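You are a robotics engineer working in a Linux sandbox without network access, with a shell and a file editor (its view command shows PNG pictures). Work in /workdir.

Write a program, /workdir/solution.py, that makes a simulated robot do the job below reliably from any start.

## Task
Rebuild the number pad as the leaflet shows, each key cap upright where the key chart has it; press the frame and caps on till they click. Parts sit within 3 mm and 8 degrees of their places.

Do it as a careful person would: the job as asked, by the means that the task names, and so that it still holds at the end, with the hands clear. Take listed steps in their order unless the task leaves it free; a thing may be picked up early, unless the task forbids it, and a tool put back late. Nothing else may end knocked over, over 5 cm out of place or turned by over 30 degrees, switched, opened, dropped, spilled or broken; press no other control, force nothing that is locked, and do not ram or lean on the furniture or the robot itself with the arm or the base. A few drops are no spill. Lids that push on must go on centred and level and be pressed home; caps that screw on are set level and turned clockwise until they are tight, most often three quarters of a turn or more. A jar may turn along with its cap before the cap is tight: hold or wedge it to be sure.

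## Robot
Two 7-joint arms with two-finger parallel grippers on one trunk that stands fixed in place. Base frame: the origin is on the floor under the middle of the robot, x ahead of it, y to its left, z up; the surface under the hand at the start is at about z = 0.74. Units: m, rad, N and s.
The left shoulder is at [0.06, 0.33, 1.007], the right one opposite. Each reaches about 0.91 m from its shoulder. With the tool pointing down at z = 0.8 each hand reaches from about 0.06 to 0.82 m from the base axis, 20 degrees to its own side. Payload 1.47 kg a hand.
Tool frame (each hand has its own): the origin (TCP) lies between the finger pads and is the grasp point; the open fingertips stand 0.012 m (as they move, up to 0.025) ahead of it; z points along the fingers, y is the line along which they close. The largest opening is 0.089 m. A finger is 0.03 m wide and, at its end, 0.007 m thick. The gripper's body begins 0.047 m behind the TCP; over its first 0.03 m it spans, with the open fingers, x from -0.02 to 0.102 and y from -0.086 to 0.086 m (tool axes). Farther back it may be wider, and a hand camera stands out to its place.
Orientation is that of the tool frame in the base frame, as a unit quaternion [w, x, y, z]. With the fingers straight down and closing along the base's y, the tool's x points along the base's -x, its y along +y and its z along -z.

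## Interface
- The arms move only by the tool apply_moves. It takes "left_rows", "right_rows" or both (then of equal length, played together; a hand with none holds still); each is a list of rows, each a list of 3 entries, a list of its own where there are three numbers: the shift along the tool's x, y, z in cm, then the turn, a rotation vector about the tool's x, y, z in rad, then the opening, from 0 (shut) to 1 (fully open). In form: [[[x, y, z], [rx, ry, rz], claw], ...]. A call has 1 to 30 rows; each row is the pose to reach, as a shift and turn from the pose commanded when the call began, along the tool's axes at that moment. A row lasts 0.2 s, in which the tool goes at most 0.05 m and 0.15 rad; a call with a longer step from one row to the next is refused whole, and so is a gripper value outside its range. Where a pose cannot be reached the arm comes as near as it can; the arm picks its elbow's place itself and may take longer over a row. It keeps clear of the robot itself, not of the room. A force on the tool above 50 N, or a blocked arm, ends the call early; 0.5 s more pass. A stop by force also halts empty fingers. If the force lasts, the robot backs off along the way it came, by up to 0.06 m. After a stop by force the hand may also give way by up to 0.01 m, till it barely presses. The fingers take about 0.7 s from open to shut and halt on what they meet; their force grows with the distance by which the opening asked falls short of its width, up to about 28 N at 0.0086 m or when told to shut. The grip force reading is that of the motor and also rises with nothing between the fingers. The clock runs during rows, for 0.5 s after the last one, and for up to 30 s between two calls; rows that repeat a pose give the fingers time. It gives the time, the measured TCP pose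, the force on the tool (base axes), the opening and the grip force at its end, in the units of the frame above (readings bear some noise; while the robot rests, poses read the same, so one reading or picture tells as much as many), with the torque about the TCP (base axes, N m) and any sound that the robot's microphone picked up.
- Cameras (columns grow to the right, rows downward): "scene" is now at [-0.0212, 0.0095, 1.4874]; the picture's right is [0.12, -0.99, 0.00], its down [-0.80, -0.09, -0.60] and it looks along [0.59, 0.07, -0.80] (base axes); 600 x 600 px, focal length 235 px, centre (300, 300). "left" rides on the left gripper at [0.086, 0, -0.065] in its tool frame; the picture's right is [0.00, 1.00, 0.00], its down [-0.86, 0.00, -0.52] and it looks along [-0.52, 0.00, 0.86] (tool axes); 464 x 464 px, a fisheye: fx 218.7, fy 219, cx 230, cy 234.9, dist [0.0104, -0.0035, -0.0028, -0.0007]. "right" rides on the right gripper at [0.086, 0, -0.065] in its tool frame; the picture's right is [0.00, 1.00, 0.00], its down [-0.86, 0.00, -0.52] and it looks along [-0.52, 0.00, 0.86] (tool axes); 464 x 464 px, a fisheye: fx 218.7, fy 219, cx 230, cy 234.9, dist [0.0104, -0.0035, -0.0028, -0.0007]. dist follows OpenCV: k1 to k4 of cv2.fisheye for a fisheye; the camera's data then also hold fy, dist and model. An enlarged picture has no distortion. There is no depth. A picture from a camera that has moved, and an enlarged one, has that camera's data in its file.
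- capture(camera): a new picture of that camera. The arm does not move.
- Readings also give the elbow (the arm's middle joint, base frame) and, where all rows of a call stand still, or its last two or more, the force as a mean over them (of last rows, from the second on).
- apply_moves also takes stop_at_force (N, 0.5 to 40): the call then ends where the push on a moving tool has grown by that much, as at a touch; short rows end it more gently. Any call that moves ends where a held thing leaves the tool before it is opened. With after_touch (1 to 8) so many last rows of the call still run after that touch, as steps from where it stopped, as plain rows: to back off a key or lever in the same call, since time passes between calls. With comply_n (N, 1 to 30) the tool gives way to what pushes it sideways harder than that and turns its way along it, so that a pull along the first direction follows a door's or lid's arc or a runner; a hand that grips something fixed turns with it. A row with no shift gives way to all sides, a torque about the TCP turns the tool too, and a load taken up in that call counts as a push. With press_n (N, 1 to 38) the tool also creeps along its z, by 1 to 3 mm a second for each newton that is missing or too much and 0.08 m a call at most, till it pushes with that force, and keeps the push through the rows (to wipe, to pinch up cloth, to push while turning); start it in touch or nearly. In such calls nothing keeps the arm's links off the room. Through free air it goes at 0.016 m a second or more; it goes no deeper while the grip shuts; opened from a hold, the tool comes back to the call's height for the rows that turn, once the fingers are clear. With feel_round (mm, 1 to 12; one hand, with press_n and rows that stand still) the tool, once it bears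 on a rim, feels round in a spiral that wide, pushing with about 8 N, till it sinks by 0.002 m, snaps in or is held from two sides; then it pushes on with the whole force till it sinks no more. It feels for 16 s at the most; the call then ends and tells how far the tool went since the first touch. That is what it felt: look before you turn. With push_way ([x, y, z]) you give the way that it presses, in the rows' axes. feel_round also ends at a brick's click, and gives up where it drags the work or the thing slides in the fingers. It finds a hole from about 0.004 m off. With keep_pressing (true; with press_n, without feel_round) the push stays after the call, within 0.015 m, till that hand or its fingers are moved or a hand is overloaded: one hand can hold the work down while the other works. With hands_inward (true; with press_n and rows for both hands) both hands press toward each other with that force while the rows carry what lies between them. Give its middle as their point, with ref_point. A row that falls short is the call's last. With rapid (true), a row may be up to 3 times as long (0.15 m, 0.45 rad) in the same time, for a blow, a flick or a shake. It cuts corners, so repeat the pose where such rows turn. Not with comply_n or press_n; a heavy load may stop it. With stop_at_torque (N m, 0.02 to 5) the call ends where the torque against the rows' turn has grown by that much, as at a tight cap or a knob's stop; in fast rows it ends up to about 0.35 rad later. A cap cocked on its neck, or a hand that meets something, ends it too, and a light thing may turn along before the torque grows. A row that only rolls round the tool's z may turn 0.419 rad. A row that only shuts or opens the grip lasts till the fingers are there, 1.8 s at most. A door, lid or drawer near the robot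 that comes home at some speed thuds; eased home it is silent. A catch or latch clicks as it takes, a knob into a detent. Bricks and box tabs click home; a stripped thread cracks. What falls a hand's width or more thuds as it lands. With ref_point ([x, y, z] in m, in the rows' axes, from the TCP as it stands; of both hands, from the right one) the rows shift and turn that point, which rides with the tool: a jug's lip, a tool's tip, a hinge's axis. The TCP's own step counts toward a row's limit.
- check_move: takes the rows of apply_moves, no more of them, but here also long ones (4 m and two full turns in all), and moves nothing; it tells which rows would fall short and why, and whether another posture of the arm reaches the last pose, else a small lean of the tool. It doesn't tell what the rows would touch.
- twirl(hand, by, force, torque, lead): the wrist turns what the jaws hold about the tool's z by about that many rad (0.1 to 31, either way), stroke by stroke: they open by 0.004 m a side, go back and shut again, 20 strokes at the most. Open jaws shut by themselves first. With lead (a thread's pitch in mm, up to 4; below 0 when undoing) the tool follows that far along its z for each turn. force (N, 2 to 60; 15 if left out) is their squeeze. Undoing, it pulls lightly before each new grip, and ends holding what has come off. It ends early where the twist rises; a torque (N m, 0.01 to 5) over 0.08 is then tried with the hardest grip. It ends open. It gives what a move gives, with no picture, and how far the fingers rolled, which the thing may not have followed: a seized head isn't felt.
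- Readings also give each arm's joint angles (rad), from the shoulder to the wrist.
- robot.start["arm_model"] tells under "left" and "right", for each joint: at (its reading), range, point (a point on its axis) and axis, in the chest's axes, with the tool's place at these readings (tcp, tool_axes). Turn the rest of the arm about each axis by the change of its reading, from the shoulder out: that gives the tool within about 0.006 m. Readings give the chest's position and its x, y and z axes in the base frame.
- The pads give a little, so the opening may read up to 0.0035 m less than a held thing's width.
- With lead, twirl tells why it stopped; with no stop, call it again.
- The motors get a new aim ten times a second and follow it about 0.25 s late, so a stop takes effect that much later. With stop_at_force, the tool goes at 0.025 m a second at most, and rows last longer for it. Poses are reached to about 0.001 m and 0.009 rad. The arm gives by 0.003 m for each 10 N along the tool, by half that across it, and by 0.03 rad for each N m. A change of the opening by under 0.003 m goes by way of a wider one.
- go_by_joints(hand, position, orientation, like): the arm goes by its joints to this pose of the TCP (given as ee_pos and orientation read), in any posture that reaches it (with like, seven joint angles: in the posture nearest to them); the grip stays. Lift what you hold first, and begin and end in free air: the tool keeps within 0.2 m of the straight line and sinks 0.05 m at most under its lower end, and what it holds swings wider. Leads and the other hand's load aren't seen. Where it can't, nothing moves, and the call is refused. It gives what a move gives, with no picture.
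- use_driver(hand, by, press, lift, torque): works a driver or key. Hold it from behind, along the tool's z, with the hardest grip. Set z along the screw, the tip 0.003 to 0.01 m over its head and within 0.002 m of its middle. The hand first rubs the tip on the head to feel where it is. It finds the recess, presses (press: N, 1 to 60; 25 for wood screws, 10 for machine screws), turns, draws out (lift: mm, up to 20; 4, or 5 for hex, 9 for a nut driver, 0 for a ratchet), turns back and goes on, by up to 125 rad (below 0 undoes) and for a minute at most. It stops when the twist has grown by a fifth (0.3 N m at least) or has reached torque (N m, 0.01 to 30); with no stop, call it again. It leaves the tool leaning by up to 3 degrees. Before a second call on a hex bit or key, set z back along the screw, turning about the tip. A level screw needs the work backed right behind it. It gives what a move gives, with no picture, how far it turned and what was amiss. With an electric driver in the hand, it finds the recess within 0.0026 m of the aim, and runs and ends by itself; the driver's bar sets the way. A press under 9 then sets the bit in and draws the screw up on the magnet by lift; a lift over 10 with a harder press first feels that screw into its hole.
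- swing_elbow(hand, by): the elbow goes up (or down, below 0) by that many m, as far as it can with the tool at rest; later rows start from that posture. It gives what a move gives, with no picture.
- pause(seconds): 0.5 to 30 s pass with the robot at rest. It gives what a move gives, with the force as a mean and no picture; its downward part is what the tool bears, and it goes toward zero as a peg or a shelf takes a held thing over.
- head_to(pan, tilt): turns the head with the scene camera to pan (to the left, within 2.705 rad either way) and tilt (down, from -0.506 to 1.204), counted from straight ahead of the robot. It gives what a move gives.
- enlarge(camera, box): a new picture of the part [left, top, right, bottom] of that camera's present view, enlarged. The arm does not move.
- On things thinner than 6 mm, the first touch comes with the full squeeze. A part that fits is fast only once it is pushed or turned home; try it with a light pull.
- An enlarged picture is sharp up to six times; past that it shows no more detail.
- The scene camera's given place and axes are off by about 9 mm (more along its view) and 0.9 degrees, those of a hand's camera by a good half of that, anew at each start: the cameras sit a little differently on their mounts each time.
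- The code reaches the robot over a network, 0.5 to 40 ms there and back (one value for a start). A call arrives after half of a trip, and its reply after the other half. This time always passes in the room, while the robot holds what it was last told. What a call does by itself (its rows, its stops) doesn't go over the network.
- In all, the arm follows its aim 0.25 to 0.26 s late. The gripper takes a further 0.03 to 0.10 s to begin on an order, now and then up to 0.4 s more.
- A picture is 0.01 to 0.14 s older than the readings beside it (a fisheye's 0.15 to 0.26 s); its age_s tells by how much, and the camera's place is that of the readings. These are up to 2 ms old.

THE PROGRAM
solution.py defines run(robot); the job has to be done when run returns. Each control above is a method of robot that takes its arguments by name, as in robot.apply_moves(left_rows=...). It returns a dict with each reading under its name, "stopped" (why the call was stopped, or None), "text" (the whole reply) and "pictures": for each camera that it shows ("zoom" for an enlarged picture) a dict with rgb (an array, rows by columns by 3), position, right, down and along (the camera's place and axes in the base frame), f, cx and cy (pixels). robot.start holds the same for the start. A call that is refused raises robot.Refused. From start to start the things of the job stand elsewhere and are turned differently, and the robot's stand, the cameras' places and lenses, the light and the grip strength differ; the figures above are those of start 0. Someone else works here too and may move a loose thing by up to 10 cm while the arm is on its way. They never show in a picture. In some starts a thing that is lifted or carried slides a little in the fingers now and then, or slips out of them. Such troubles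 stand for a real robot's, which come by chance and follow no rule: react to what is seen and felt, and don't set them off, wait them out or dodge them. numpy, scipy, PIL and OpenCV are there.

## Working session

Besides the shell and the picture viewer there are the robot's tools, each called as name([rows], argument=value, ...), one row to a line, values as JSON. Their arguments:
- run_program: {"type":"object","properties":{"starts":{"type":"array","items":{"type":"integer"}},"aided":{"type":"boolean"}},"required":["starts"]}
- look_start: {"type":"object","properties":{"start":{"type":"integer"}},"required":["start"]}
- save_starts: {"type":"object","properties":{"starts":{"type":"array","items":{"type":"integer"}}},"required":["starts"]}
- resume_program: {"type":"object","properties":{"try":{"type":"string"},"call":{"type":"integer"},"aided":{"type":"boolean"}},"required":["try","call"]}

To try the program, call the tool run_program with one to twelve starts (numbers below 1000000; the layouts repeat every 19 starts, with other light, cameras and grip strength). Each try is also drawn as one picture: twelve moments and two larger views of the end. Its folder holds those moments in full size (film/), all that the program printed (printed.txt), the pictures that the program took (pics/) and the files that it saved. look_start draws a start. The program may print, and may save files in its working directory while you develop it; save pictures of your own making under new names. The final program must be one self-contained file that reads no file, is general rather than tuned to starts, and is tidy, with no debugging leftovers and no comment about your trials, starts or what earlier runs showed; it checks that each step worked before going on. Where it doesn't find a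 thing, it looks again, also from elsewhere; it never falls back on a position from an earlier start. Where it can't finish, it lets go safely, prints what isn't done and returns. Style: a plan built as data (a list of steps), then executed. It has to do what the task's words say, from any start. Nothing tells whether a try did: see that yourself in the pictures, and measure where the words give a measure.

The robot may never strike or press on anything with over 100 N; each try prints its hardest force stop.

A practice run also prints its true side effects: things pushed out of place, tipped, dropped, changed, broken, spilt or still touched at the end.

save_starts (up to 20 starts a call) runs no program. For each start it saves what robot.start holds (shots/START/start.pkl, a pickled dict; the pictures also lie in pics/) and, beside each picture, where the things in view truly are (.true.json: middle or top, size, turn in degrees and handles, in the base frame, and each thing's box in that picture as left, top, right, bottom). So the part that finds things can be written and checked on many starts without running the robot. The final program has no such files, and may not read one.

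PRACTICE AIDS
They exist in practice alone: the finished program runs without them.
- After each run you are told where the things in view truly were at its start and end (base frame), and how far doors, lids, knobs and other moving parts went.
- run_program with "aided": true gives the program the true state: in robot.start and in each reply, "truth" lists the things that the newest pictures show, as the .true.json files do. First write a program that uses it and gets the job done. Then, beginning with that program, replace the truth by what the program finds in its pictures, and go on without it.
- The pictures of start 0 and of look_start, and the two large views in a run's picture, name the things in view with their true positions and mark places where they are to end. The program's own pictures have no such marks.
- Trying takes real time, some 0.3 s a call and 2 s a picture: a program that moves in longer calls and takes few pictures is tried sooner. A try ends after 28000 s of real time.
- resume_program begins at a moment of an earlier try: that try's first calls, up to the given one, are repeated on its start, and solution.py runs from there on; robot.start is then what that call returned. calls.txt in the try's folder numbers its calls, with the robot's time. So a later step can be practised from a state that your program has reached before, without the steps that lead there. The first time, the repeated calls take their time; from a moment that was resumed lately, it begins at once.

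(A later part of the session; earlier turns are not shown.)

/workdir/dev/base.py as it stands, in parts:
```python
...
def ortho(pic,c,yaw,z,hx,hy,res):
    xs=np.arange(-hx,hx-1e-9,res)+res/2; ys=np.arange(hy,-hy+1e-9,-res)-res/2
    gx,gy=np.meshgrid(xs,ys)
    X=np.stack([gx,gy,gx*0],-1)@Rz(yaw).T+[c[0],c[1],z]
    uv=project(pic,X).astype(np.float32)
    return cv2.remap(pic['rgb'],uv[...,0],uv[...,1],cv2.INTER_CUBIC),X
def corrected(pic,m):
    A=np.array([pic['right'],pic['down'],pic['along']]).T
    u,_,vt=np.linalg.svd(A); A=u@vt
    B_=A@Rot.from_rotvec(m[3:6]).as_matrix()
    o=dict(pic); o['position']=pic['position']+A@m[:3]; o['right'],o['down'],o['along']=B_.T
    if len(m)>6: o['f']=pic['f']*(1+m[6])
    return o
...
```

View /tmp/m.png

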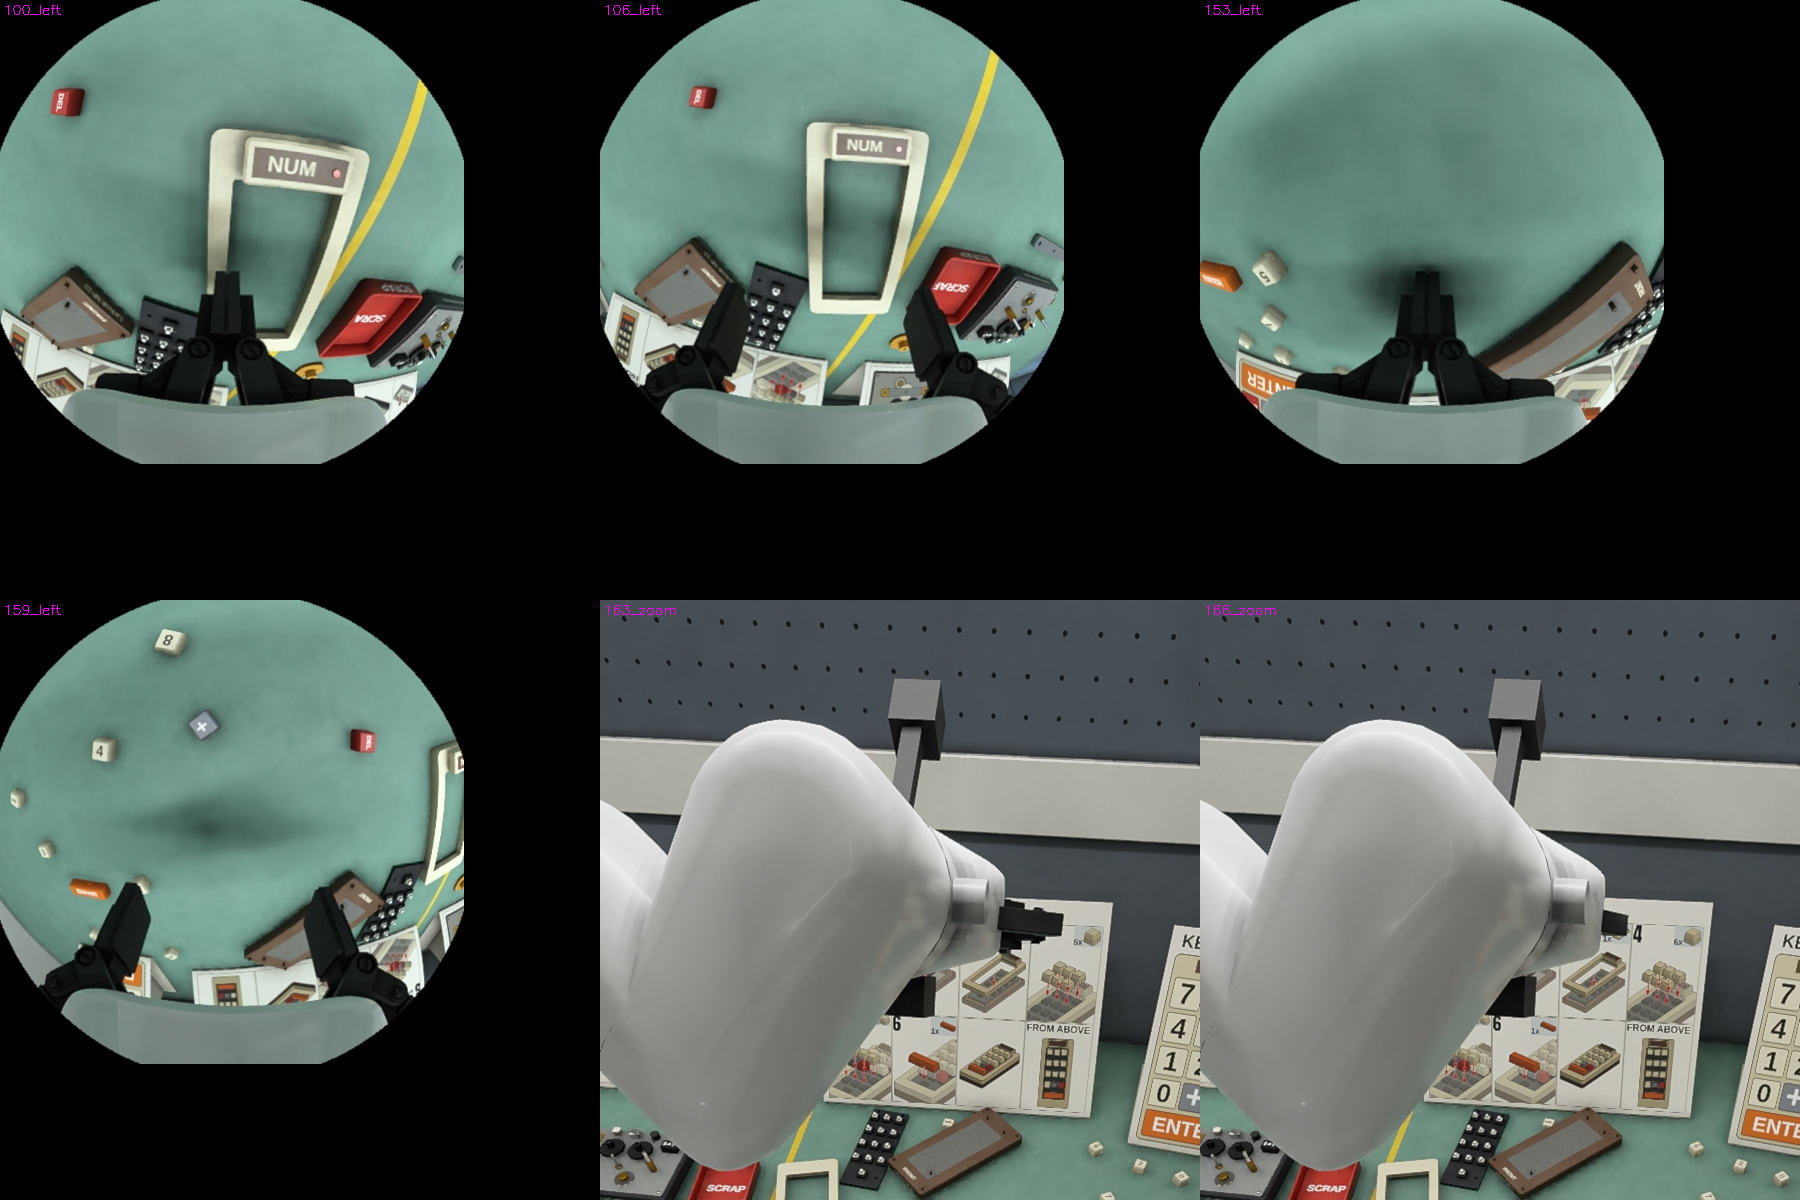

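```bash
cd /workdir; ls; cat dev/base.py; cat lib0.py; cat mont.py; cat pr.sh; ls runs runs/010_start0 | head -50
```

```text
dev
lib0.py
mont.py
pics
pr.sh
runs
shots
solution.py
start0
import numpy as np, cv2, json, pickle
from scipy.spatial.transform import Rotation as Rot
def q2R(q): return Rot.from_quat([q[1],q[2],q[3],q[0]]).as_matrix()
def R2q(R):
    x,y,z,w=Rot.from_matrix(R).as_quat(); return [float(w),float(x),float(y),float(z)]
DOWN=np.diag([-1.,1,-1])
def Rz(a): return Rot.from_rotvec([0,0,a]).as_matrix()
def Ry(a): return Rot.from_rotvec([0,a,0]).as_matrix()
def Rx(a): return Rot.from_rotvec([a,0,0]).as_matrix()
class Arm:
    def __init__(s,robot,h):
        s.r=robot; s.h=h; s.last=robot.start
        s.p=np.array(robot.start[h+'_ee_pos']); s.R=q2R(robot.start[h+'_orientation']); s.g=1.0
    def go(s,p=None,R=None,g=None,step=0.045,rstep=0.14,hold=0,**kw):
        p=s.p if p is None else np.array(p,float); R=s.R if R is None else R; g=s.g if g is None else g
        while True:
            d=s.R.T@(p-s.p); w=Rot.from_matrix(s.R.T@R).as_rotvec()
            n=max(1,int(np.ceil(max(np.linalg.norm(d)/step,np.linalg.norm(w)/rstep))))
            m=min(n,30-hold)
            rows=[[list(map(float,d*100*i/n)),list(map(float,w*i/n)),float(g)] for i in range(1,m+1)]
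            rows+=[rows[-1]]*hold
            o=s.r.apply_moves(**{s.h+'_rows':rows},**kw)
            s.last=o
            s.p=s.p+s.R@d*m/n; s.R=s.R@Rot.from_rotvec(w*m/n).as_matrix(); s.g=g
            if o['stopped'] or 'press_n' in kw or 'comply_n' in kw:
                s.p=np.array(o[s.h+'_ee_pos']); s.R=q2R(o[s.h+'_orientation']); return o
            if m==n: return o
def save(name,pic):
    cv2.imwrite(name+'.png',pic['rgb'][...,::-1])
class Kin:
    def __init__(s,start,h):
        m=start['arm_model'][h]; C=np.array(start['chest axes']).T; c=np.array(start['chest position'])
        s.at=np.array(m['at']); s.lim=np.array(m['range'])
        s.pt=np.array(m['point'])@C.T+c; s.ax=np.array(m['axis'])@C.T; s.ax/=np.linalg.norm(s.ax,axis=1)[:,None]
        s.tcp=C@np.array(m['tcp'])+c; s.R0=C@np.array(m['tool_axes']).T
        s.K=[np.array([[0,-a[2],a[1]],[a[2],0,-a[0]],[-a[1],a[0],0]]) for a in s.ax]
    def fk(s,q):
        R=np.eye(3); t=np.zeros(3); P=[];A=[]
        for i in range(7):
            P.append(R@s.pt[i]+t); A.append(R@s.ax[i])
            d=q[i]-s.at[i]; K=s.K[i]; Q=np.eye(3)+np.sin(d)*K+(1-np.cos(d))*K@K
            t=t+R@(s.pt[i]-Q@s.pt[i]); R=R@Q
        return R@s.tcp+t,R@s.R0,np.array(P),np.array(A)
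    def ik(s,p,R,q0,it=80):
        q=np.array(q0,float)
        for _ in range(it):
            t,Q,P,A=s.fk(q)
            e=np.r_[p-t,0.3*Rot.from_matrix(R@Q.T).as_rotvec()]
            if np.linalg.norm(e)<1e-4: return q
            J=np.vstack([np.cross(A,t-P).T,0.3*A.T])
            dq=J.T@np.linalg.solve(J@J.T+1e-4*np.eye(6),e)
            dq*=min(1,0.4/np.abs(dq).max())
            q=q+dq
            q[6]=(q[6]+np.pi)%(2*np.pi)-np.pi
            q[:6]=np.clip(q[:6],s.lim[:6,0]+.05,s.lim[:6,1]-.05)
        return None
def rays(pic,uv):
    uv=np.asarray(uv,float)
    x=(uv[...,0]-pic['cx'])/pic['f']; y=(uv[...,1]-pic['cy'])/pic.get('fy',pic['f'])
    if pic.get('model')=='fisheye':
        td=np.hypot(x,y)+1e-12; th=td.copy(); k=pic['dist']
        for _ in range(5): th=td/(1+k[0]*th**2+k[1]*th**4+k[2]*th**6+k[3]*th**8)
        d=np.stack([x/td*np.sin(th),y/td*np.sin(th),np.cos(th)],-1)
    else: d=np.stack([x,y,np.ones_like(x)],-1)
    return d@np.array([pic['right'],pic['down'],pic['along']])
def onplane(pic,uv,z):
    d=rays(pic,uv); return pic['position']+d*((z-pic['position'][2])/d[...,2:3])
def project(pic,X):
    d=(np.asarray(X)-pic['position'])@np.array([pic['right'],pic['down'],pic['along']]).T
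    if pic.get('model')=='fisheye':
        r=np.hypot(d[...,0],d[...,1])+1e-12; th=np.arctan2(r,d[...,2]); k=pic['dist']
        s=th*(1+k[0]*th**2+k[1]*th**4+k[2]*th**6+k[3]*th**8)/r
    else: s=1/np.maximum(d[...,2],1e-6)
    return np.stack([pic['cx']+pic['f']*s*d[...,0],pic['cy']+pic.get('fy',pic['f'])*s*d[...,1]],-1)
import time as _time
np.set_printoptions(precision=4,suppress=True,linewidth=220)
CAM=np.array([0.086,0,-0.065])
def B(n,cx=230,cy=235): return [cx-n/2,cy-n/2,cx+n/2,cy+n/2]
class Hand:
    def __init__(s,robot,h):
        s.r=robot; s.h=h; s.o=robot.start; s.g=1.0; s.k=Kin(robot.start,h)
    p=property(lambda s:np.array(s.o[s.h+'_ee_pos']))
    R=property(lambda s:q2R(s.o[s.h+'_orientation']))
    q=property(lambda s:np.array(s.o[s.h+'_joint angles']))
    F=property(lambda s:np.array(s.o[s.h+'_wrist_force']))
    gap=property(lambda s:s.o[s.h+'_finger_gap'])
    def go(s,p=None,R=None,g=None,step=0.045,rstep=0.14,hold=0,**kw):
        p=s.p if p is None else np.array(p,float); R=s.R if R is None else R; s.g=s.g if g is None else g
        d=s.R.T@(p-s.p); w=Rot.from_matrix(s.R.T@R).as_rotvec()
        n=max(1,int(np.ceil(max(np.linalg.norm(d)/step,np.linalg.norm(w)/rstep))))
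        rows=[[list(map(float,d*100*i/n)),list(map(float,w*i/n)),float(s.g)] for i in range(1,n+1)]
        rows+=[rows[-1]]*hold
        s.o=s.r.apply_moves(**{s.h+'_rows':rows},**kw)
        return s.o
    def jump(s,p,R,like=None):
        kw={} if like is None else dict(like=[float(v) for v in like])
        s.o=s.r.go_by_joints(hand=s.h,position=[float(v) for v in p],orientation=R2q(R),**kw); return s.o
    def err(s,p,R): return np.r_[(s.p-p)*1000,Rot.from_matrix(s.R@R.T).as_rotvec()*1000].round(1)
    def zoom(s,X,half):
        c=s.p+s.R@CAM; Rc=s.R@np.array([[0,1,0],[-.856,0,-.517],[-.517,0,.856]]).T
        pic=dict(position=c,right=Rc[:,0],down=Rc[:,1],along=Rc[:,2],f=218.7,cx=230,cy=235,model='fisheye',dist=[.0104,-.0035,-.0028,-.0007])
        u,v=project(pic,X); n=max(78,2*half/np.linalg.norm(X-c)*218.7)
        o=s.r.enlarge(camera=s.h,box=[float(a) for a in B(n,u,v)])
        z=o['pictures']['zoom']; z['tcp']=s.p; z['R']=s.R; z['q']=s.q; z['box']=B(n,u,v); z['hand']=s.h
        return z
def extra(o):
    return [l for l in o['text'].split('\n') if not l.startswith(('left_','right_','chest','head','time','hardest','stops so'))]
def ortho(pic,c,yaw,z,hx,hy,res):
    xs=np.arange(-hx,hx-1e-9,res)+res/2; ys=np.arange(hy,-hy+1e-9,-res)-res/2
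    gx,gy=np.meshgrid(xs,ys)
    X=np.stack([gx,gy,gx*0],-1)@Rz(yaw).T+[c[0],c[1],z]
    uv=project(pic,X).astype(np.float32)
    return cv2.remap(pic['rgb'],uv[...,0],uv[...,1],cv2.INTER_CUBIC),X
def corrected(pic,m):
    A=np.array([pic['right'],pic['down'],pic['along']]).T
    u,_,vt=np.linalg.svd(A); A=u@vt
    B_=A@Rot.from_rotvec(m[3:6]).as_matrix()
    o=dict(pic); o['position']=pic['position']+A@m[:3]; o['right'],o['down'],o['along']=B_.T
    if len(m)>6: o['f']=pic['f']*(1+m[6])
    return o
def sample(pic,X):
    uv=project(pic,X).astype(np.float32); sh=uv.shape[:-1]; u=uv.reshape(-1,sh[-1],2)
    if 'f32' not in pic: pic['f32']=pic['rgb'].astype(np.float32)
    v=cv2.remap(pic['f32'],u[...,0],u[...,1],cv2.INTER_CUBIC,borderMode=cv2.BORDER_CONSTANT,borderValue=(np.nan,)*3)
    return v.reshape(*sh,3)
def edges(pic,P,N,T,r,step=0.0001,width=0.001,sig=0.0003):
    from scipy import ndimage as ni
    s=np.arange(-r-3*sig,r+3*sig+1e-9,step); t=np.linspace(-width,width,5)
    X=P[:,None,None]+T[:,None,None]*t[None,:,None,None]+N[:,None,None]*s[None,None,:,None]
    v=sample(pic,X).mean(1); ok=np.isfinite(v).all((1,2)); v=np.nan_to_num(v)
    g=np.linalg.norm(ni.gaussian_filter1d(v,sig/step,axis=1,order=1,mode='nearest'),axis=2)
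    k=int(round(3*sig/step)); i=g[:,k:-k].argmax(1)+k; a=np.arange(len(P))
    d=0.5*(g[a,i-1]-g[a,i+1])/np.minimum(g[a,i-1]-2*g[a,i]+g[a,i+1],-1e-9)
    return s[i]+np.clip(d,-1,1)*step,g[a,i]*ok
def rect(hx,hy,z,cx=0,cy=0,m=0.002,sp=0.004):
    P=[];N=[]
    for n,a,b in (((1,0),hx,hy),((-1,0),hx,hy),((0,1),hy,hx),((0,-1),hy,hx)):
        for t in np.linspace(-b+m,b-m,max(2,int(2*b/sp))):
            P.append([cx+n[0]*a-n[1]*t,cy+n[1]*a+n[0]*t,z]); N.append([*n,0])
    return np.array(P),np.array(N,float)
def tip(gap): return float(np.interp(gap,[0,.008,.018,.0267,.04,.062,.075,.0884],[.0237,.0245,.0249,.0246,.0237,.0202,.0168,.012]))
def exact(L,p,R,tol=0.0003,n=5):
    for i in range(n):
        L.go(p,R,step=0.004,hold=2)
        if np.linalg.norm((L.p-p)[:2])<tol: break
    return i
def show(tag,L,o):
    print(tag,round(o['time'],1),L.p,'F',L.F,'gap',L.gap,[e for e in extra(o) if 'joints allow' not in e])
def things(o,*names):
    for t in o.get('truth',[]):
        if t['name'] in names: print('      ',t['name'],t['centre'],t['yaw'],t['tilt'],t['foot_top_z'])
import json,pickle,numpy as np,cv2
def truth(s):
    seen={}
    for c in ('scene','left','right'):
        for t in json.load(open(f'shots/{s}/pics/000_{c}.true.json'))['things']:
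            seen[(t['name'],tuple(t['centre']))]=t
    return list(seen.values())
import sys,cv2,numpy as np
out=sys.argv[1]; n=int(sys.argv[2]); fs=sys.argv[3:]
ims=[cv2.imread(f) for f in fs]
h=max(i.shape[0] for i in ims); w=max(i.shape[1] for i in ims)
ims=[cv2.copyMakeBorder(i,0,h-i.shape[0],0,w-i.shape[1],0) for i in ims]
for i,f in zip(ims,fs): cv2.putText(i,f.split('/')[-1][:-4],(3,14),0,0.45,(255,0,255),1)
while len(ims)%n: ims.append(ims[0]*0)
cv2.imwrite(out,np.vstack([np.hstack(ims[i:i+n]) for i in range(0,len(ims),n)]))
#!/bin/bash
cat $(ls -d /workdir/runs/* | tail -1)/printed.txt
runs:
002_start0
003_start0
004_start0
005_start0
006_start0
007_start0
008_start0
009_start0
010_start0

runs/010_start0:
calls.txt
caps.pkl
film
film.png
grip0.3.pkl
grip1.pkl
pics
printed.txt
solution.py
```

View /workdir/start0/pics/000_scene.png

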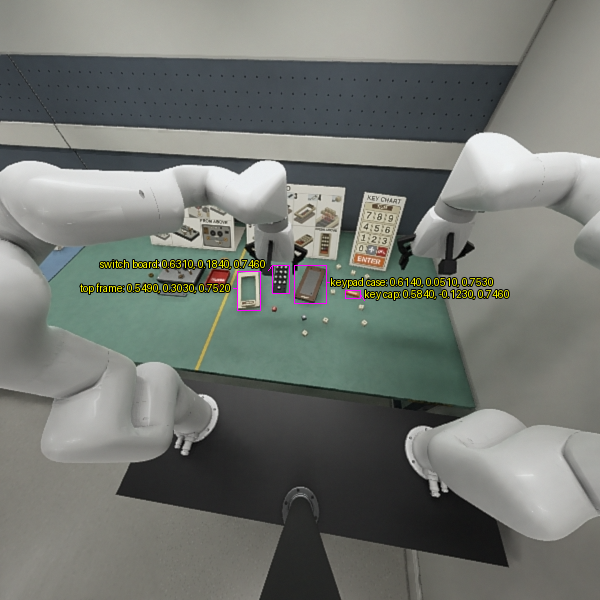

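View /workdir/start0/pics/000_left.png

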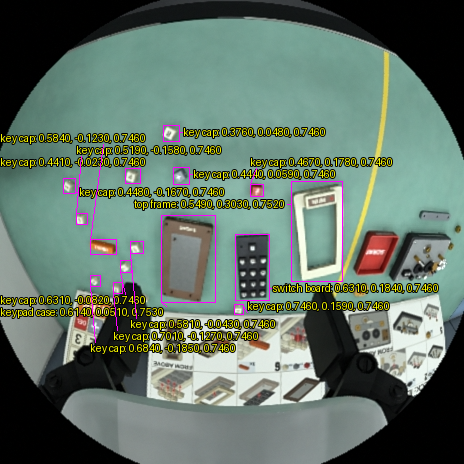

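View /workdir/runs/010_start0/film.png

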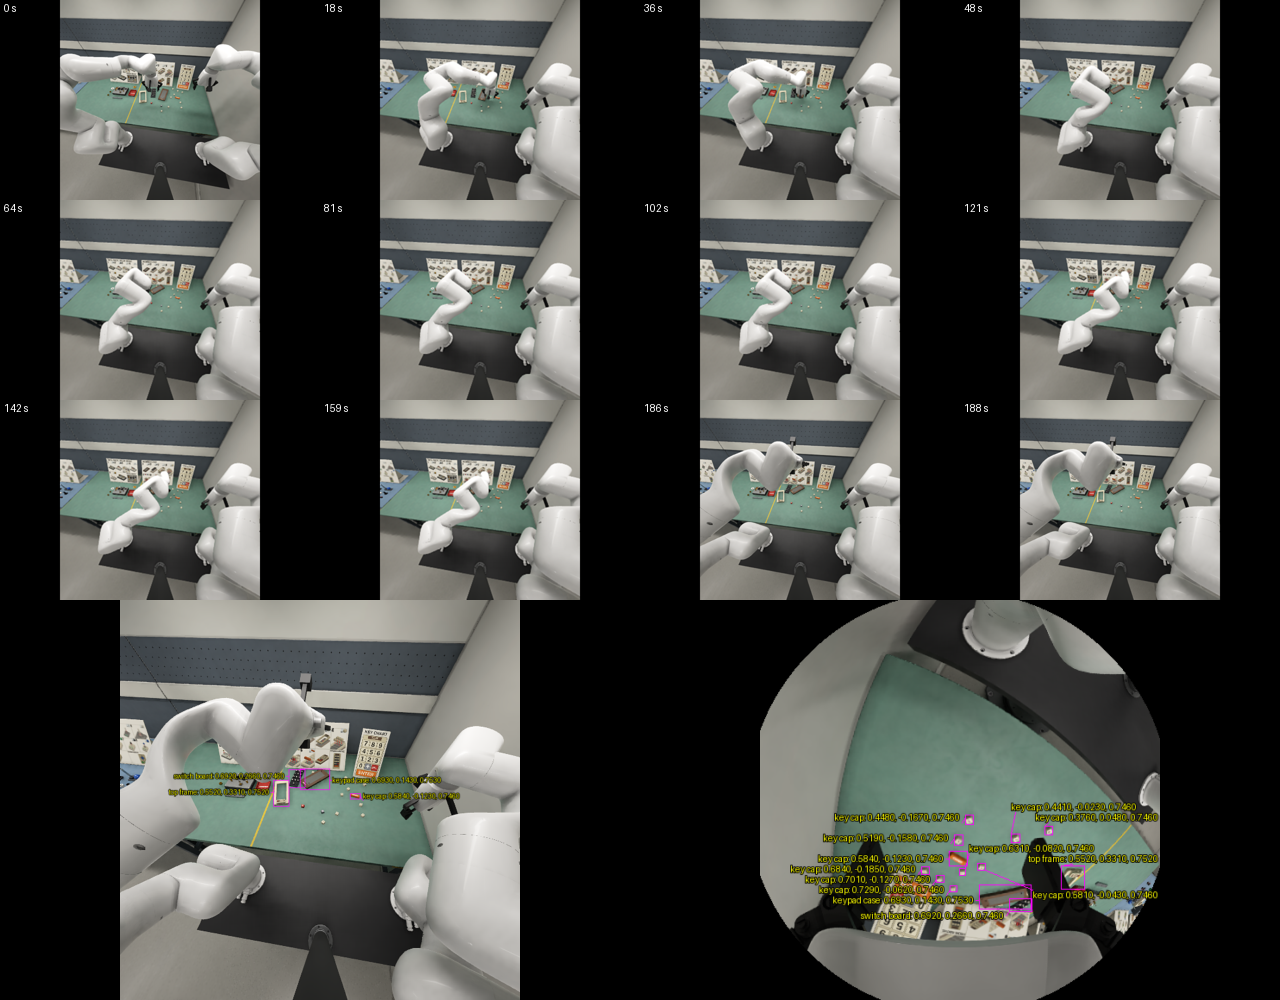

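```bash
cd /workdir; diff dev/base.py runs/010_start0/solution.py; cat runs/010_start0/printed.txt | head -80; cat runs/010_start0/calls.txt | cut -c1-220 | head -70; ls runs/010_start0/pics
```

```text
151a152,197
> def run(robot):
>     t0=_time.time()
>     L=Hand(robot,'left'); Q=Hand(robot,'right')
>     R=Rz(0.5)@DOWN; p=np.array([0.3,-0.28,1.05])
>     Q.jump(p,R,Q.k.ik(p,R,[-1,-0.8,0.75,2.17,0.5,1.6,2.7]))
>     T=0.7406; d=np.array([-0.0003,-0.0006,0]); up=np.array([0,0,1.])
>     caps=[t for t in robot.start['truth'] if t['name']=='key cap']
>     pics=[]
>     for t in caps:
>         X=np.array(t['centre'][:2]+[0.754]); H=L if X[1]>-0.13 and np.hypot(X[0]-.06,X[1]-.33)<0.75 else None
>         for k in range(2):
>             a=np.arctan2(X[1]-.33,X[0]-.06); r=np.hypot(X[0]-.06,X[1]-.33)
>             R=Rz(a+(0.6,-0.6)[k])@DOWN
>             cam=X+up*0.16-Rz(a)@[max(0.02,r-0.6),0,0]
>             p=cam-R@CAM
>             like=L.k.ik(p,R,[0.9,0.6,-0.6,1.7,0.4,1.0,0])
>             try: L.jump(p,R,like)
>             except robot.Refused as e: print('refused',X,e); continue
>             L.o=robot.pause(seconds=0.5)
>             z=L.zoom(X,0.02); z['truth']=t; pics.append(z)
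>             break
>     pickle.dump(pics,open('caps.pkl','wb'))
>     print('real',_time.time()-t0,L.o['time'])
>     cy=np.radians(-100.4); case=np.array([.6119,.0526,T])+Rz(cy)@[0,.0021,0]+d
>     fy=np.radians(105.53); fr=np.array([.5488,.3041,T])+d
>     G=Rz(np.pi/2)@DOWN
>     for name,c,yaw,dst in (('top frame',fr,fy+np.pi,[0,0,0]),('keypad case',case,cy,[-0.085,0.01,0])):
>         R=Rz(yaw)@G; z=0.012+0.002
>         L.jump(c+up*0.08,R,L.k.ik(c+up*0.08,R,[1.3,0.8,-1.2,1.6,0.8,1.0,2.8])); print(L.q)
>         for e in (0,0.0008,-0.0008,0.0016,-0.0016,0):
>             p=c+R[:,1]*e
>             L.go(p+up*(z+0.025),R,g=1); exact(L,p+up*(z+0.025),R); o=L.go(p+up*z,R,step=0.002,stop_at_force=3); show(f'down {e}',L,o); print('   ',R.T@(L.p-c-up*z)*1000)
>         o=L.go(g=0,hold=2); show('grip',L,o)
>         o=L.go(c+up*0.06,R,step=0.01); o=L.o=robot.pause(seconds=1); show('lift',L,o)
>         o=robot.capture(camera='left'); things(o,name)
>         c=c+dst
>         L.go(c+up*0.06,R,step=0.01); o=L.go(c+up*(z-0.003),R,step=0.002,stop_at_force=4); show('set',L,o)
>         o=L.go(g=1,hold=3); o=L.go(c+up*0.1,R,step=0.01); show('up',L,o)
>         o=robot.capture(camera='left'); things(o,name)
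>     p=np.array([0.42,0.1,1.25]); R=Rz(np.pi)@Ry(1.0)@DOWN
>     L.jump(p,R,L.k.ik(p,R,[0.3,-0.2,0,2,0,0.3,0]))
>     for g in (1,0.3):
>         L.go(g=g,hold=4); o=robot.capture(camera='scene'); s=o['pictures']['scene']; u,v=project(s,L.p-L.R[:,2]*0.07)
>         o=robot.enlarge(camera='scene',box=[float(a) for a in B(200,u,v)]); z=o['pictures']['zoom']; z['tcp']=L.p; z['R']=L.R; pickle.dump(z,open(f'grip{g}.pkl','wb'))
>     print([t for t in o['truth']+robot.capture(camera='scene')['truth'] if t['name'] not in ('key cap',)])
>     print('real',_time.time()-t0,L.o['time'])
real 38.23615884780884 41.3
[ 1.197  0.74  -1.26   2.089  0.869  0.995  2.876]
down 0 56.9 [0.5486 0.3042 0.765 ] F [0.5 0.1 0.5] gap 0.0884 ["stopped in row 10 (left hand): the force on the tool changed by as much as was asked; the commanded pose now lies on the row's line, as far along as the tool got"]
    [ -0.2838   0.6477 -10.4   ]
down 0.0008 63.3 [0.548  0.3038 0.7652] F [ 0.3 -0.8  0.4] gap 0.0884 ["stopped in row 9 (left hand): the force on the tool changed by as much as was asked; the commanded pose now lies on the row's line, as far along as the tool got"]
    [  0.4014   0.4229 -10.6   ]
down -0.0008 71.9 [0.5492 0.3022 0.7653] F [ 0.  -0.5 -0.8] gap 0.0884 ["stopped in row 9 (left hand): the force on the tool changed by as much as was asked; the commanded pose now lies on the row's line, as far along as the tool got"]
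    [ -0.3264  -1.44   -10.7   ]
down 0.0016 80.7 [0.549  0.305  0.7652] F [-0.2  0.   0.9] gap 0.0884 ["stopped in row 10 (left hand): the force on the tool changed by as much as was asked; the commanded pose now lies on the row's line, as far along as the tool got"]
    [ -0.8834   1.3114 -10.6   ]
down -0.0016 89.3 [0.5483 0.3022 0.7654] F [-0.5  0.8  0. ] gap 0.0884 ["stopped in row 9 (left hand): the force on the tool changed by as much as was asked; the commanded pose now lies on the row's line, as far along as the tool got"]
    [  0.5408  -1.199  -10.8   ]
down 0 95.9 [0.5498 0.3039 0.7649] F [-1.1 -0.6  1.2] gap 0.0884 ["stopped in row 10 (left hand): the force on the tool changed by as much as was asked; the commanded pose now lies on the row's line, as far along as the tool got"]
    [ -1.3596   0.0373 -10.3   ]
grip 101.8 [0.5505 0.305  0.7691] F [0.2 0.7 7.7] gap 0.0192 []
lift 104.6 [0.5471 0.3026 0.7968] F [0.6 0.9 0.6] gap 0.0 []
       top frame [0.552, 0.334, 0.752] 102.0 0 [0.74, 0.765]
set 108.7 [0.5482 0.3038 0.7774] F [0.1 0.  0.5] gap 0.0 ["stopped in row 14 (left hand): the force on the tool changed by as much as was asked; the commanded pose now lies on the row's line, as far along as the tool got"]
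up 112.5 [0.5489 0.303  0.8413] F [0.2 0.7 0. ] gap 0.0885 []
       top frame [0.552, 0.331, 0.752] 105.0 0 [0.74, 0.765]
[ 1.187  1.    -1.073  1.484  0.915  1.211  2.939]
down 0 125.0 [0.6135 0.0517 0.7554] F [-0.4  0.6  0.1] gap 0.0885 []
    [ 0.1771  0.0479 -0.8   ]
down 0.0008 131.1 [0.6139 0.0526 0.754 ] F [-0.4  0.1 -0.2] gap 0.0885 []
    [-0.0539  1.0053  0.6   ]
down -0.0008 140.5 [0.6135 0.0512 0.7544] F [0.4 0.2 0.8] gap 0.0885 []
    [ 0.0868 -0.4439  0.2   ]
down 0.0016 146.8 [0.6135 0.0543 0.7542] F [ 0.7 -0.1 -0.2] gap 0.0885 []
    [0.6464 2.6052 0.4   ]
down -0.0016 156.2 [0.6133 0.0492 0.7539] F [ 0.7 -0.6  0.1] gap 0.0885 []
    [-0.0775 -2.4471  0.7   ]
down 0 163.4 [0.6127 0.0523 0.7537] F [0.3 0.4 0.1] gap 0.0885 []
    [1.0722 0.4936 0.9   ]
grip 166.3 [0.6161 0.0513 0.7643] F [-1.9  0.2 14.8] gap 0.0001 []
lift 168.8 [0.6115 0.0517 0.7646] F [ 0.9  0.2 -0.2] gap 0.0001 []
       keypad case [0.693, 0.143, 0.753] -135.0 0 [0.74, 0.766]
set 176.1 [0.5296 0.061  0.7643] F [-0.1 -0.1  1.2] gap 0.0001 ["stopped in row 21 (left hand): the force on the tool changed by as much as was asked; the commanded pose now lies on the row's line, as far along as the tool got"]
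up 180.9 [0.5279 0.0626 0.8401] F [-0.2  0.  -0.4] gap 0.0886 []
       keypad case [0.693, 0.143, 0.753] -135.0 0 [0.74, 0.766]
[{'name': 'keypad case', 'centre': [0.693, 0.143, 0.753], 'size': [0.086, 0.188, 0.026], 'yaw': -135.0, 'tilt': 0, 'foot_top_z': [0.74, 0.766]}, {'name': 'switch board', 'centre': [0.692, 0.266, 0.746], 'size': [0.059, 0.16, 0.011], 'yaw': -96.0, 'tilt': 0, 'foot_top_z': [0.74, 0.751]}, {'name': 'top frame', 'centre': [0.552, 0.331, 0.752], 'size': [0.086, 0.188, 0.025], 'yaw': 105.0, 'tilt': 0, 'foot_top_z': [0.74, 0.765]}, {'name': 'keypad case', 'centre': [0.693, 0.143, 0.753], 'size': [0.086, 0.188, 0.026], 'yaw': -135.0, 'tilt': 0, 'foot_top_z': [0.74, 0.766]}, {'name': 'switch board', 'centre': [0.692, 0.266, 0.746], 'size': [0.059, 0.16, 0.011], 'yaw': -96.0, 'tilt': 0, 'foot_top_z': [0.74, 0.751]}, {'name': 'top frame', 'centre': [0.552, 0.331, 0.752], 'size': [0.086, 0.188, 0.025], 'yaw': 105.0, 'tilt': 0, 'foot_top_z': [0.74, 0.765]}]
real 142.66255235671997 187.7
1 6.5 s go_by_joints
2 8.3 s go_by_joints
3 9.3 s pause
4 9.4 s enlarge
5 11.2 s go_by_joints
6 12.2 s pause
7 12.3 s enlarge
8 14.1 s go_by_joints
9 15.1 s pause
10 15.2 s enlarge
11 16.7 s go_by_joints
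12 17.7 s pause
13 17.7 s enlarge
14 19.1 s go_by_joints
15 20.2 s pause
16 20.2 s enlarge
17 21.4 s go_by_joints
18 22.4 s pause
19 22.4 s enlarge
20 24.4 s go_by_joints
21 25.4 s pause
22 25.4 s enlarge
23 27.1 s go_by_joints
24 28.1 s pause
25 28.2 s enlarge
26 30.1 s go_by_joints
27 31.1 s pause
28 31.1 s enlarge
29 32.9 s go_by_joints
30 33.9 s pause
31 33.9 s enlarge
32 35.5 s go_by_joints
33 36.5 s pause
34 36.6 s enlarge
35 37.4 s go_by_joints
36 38.5 s pause
37 38.5 s enlarge
38 40.3 s go_by_joints
39 41.3 s pause
40 41.3 s enlarge
41 48.1 s go_by_joints
42 48.9 s apply_moves
43 50.0 s apply_moves
44 51.1 s apply_moves
45 52.2 s apply_moves
46 53.3 s apply_moves
47 54.4 s apply_moves
48 56.9 s apply_moves
49 57.6 s apply_moves
50 58.7 s apply_moves
51 59.8 s apply_moves
52 61.0 s apply_moves
53 63.3 s apply_moves
54 64.0 s apply_moves
55 65.1 s apply_moves
56 66.3 s apply_moves
57 67.4 s apply_moves
58 68.5 s apply_moves
59 69.6 s apply_moves
60 71.9 s apply_moves
61 72.7 s apply_moves
62 73.8 s apply_moves
63 74.9 s apply_moves
64 76.0 s apply_moves
65 77.1 s apply_moves
66 78.2 s apply_moves
67 80.7 s apply_moves
68 81.4 s apply_moves
69 82.5 s apply_moves
70 83.6 s apply_moves
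000_left.json
000_left.png
000_right.json
000_right.png
000_scene.json
000_scene.png
005_zoom.json
005_zoom.png
009_zoom.json
009_zoom.png
012_zoom.json
012_zoom.png
016_zoom.json
016_zoom.png
019_zoom.json
019_zoom.png
022_zoom.json
022_zoom.png
026_zoom.json
026_zoom.png
029_zoom.json
029_zoom.png
033_zoom.json
033_zoom.png
036_zoom.json
036_zoom.png
040_zoom.json
040_zoom.png
043_zoom.json
043_zoom.png
047_zoom.json
047_zoom.png
100_left.json
100_left.png
106_left.json
106_left.png
153_left.json
153_left.png
159_left.json
159_left.png
162_scene.json
162_scene.png
163_zoom.json
163_zoom.png
165_scene.json
165_scene.png
166_zoom.json
166_zoom.png
167_scene.json
167_scene.png
```

```bash
cd /workdir; ls runs/010_start0/film; python3 - <<'E'
import cv2,glob,numpy as np,pickle
fs=sorted(glob.glob('runs/010_start0/film/*'))
ims=[cv2.resize(cv2.imread(f)[200:360,200:400],None,fx=3,fy=3,interpolation=cv2.INTER_CUBIC) for f in fs[1:5]]
cv2.imwrite('pics/a.png',np.vstack([np.hstack(ims[:2]),np.hstack(ims[2:])]))
exec(open('dev/base.py').read())
P=pickle.load(open('runs/010_start0/caps.pkl','rb'))
m=np.array([1.553,-2.948,-0.708,-1.315,-5.495,-22.27])*1e-3
out=[]
for z in P:
    t=z['truth']; c=corrected(z,m)
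    im,_=ortho(c,t['centre'],np.radians(t['yaw']),0.7413+0.013,0.014,0.014,0.0001)
    out.append(im[...,::-1]); print(t['centre'],t['yaw'],t['size'],z['f'],z['q'])
while len(out)%5: out.append(out[0]*0)
cv2.imwrite('pics/b.png',np.vstack([np.hstack(out[i:i+5]) for i in range(0,len(out),5)]))
E
```

```text
00_0s.png
01_18s.png
02_36s.png
03_48s.png
04_64s.png
05_81s.png
06_102s.png
07_121s.png
08_142s.png
09_159s.png
10_186s.png
11_188s.png
[0.631, -0.082, 0.746] -151.0 [0.018, 0.018, 0.013] 1132.2 [ 0.55   0.834  0.007  1.155 -0.01   1.152 -2.609]
[0.376, 0.048, 0.746] -123.0 [0.018, 0.018, 0.013] 1014.2 [ 0.689  0.187 -0.065  2.178  0.017  0.78  -2.653]
[0.729, -0.062, 0.746] 35.0 [0.018, 0.018, 0.013] 972.5 [ 0.466  0.84  -0.012  1.147  0.009  1.159 -2.62 ]
[0.441, -0.023, 0.746] 64.0 [0.018, 0.018, 0.013] 1016.9 [ 0.634  0.466  0.031  1.768 -0.012  0.908 -2.62 ]
[0.581, -0.043, 0.746] -78.0 [0.018, 0.018, 0.013] 1092.5 [ 0.545  0.834  0.009  1.157 -0.01   1.152 -2.608]
[0.746, 0.159, 0.746] 175.0 [0.018, 0.018, 0.013] 1132.2 [ 0.202  0.836 -0.052  1.154  0.044  1.152 -2.634]
[0.448, -0.167, 0.746] 141.0 [0.018, 0.018, 0.013] 1056.9 [ 1.304  1.025 -0.873  1.114  0.744  1.306 -2.937]
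[0.701, -0.127, 0.746] -107.0 [0.018, 0.018, 0.013] 945.3 [ 0.538  0.834  0.014  1.159 -0.012  1.148 -2.609]
[0.519, -0.158, 0.746] 81.0 [0.018, 0.018, 0.013] 1153.9 [ 1.22   1.03  -0.892  1.115  0.763  1.311 -2.946]
[0.684, -0.185, 0.746] 37.0 [0.018, 0.018, 0.013] 896.4 [ 0.597  0.836  0.037  1.154 -0.03   1.152 -2.599]
[0.444, 0.059, 0.746] -155.0 [0.018, 0.018, 0.013] 1012.9 [ 0.6    0.321 -0.084  1.986  0.033  0.84  -2.66 ]
[0.467, 0.178, 0.746] -4.0 [0.018, 0.018, 0.013] 1014.2 [ 0.431  0.218 -0.178  2.136  0.054  0.791 -2.686]
[0.584, -0.123, 0.746] 78.0 [0.057, 0.018, 0.013] 1143.8 [ 0.618  0.838  0.037  1.15  -0.03   1.157 -2.601]
```

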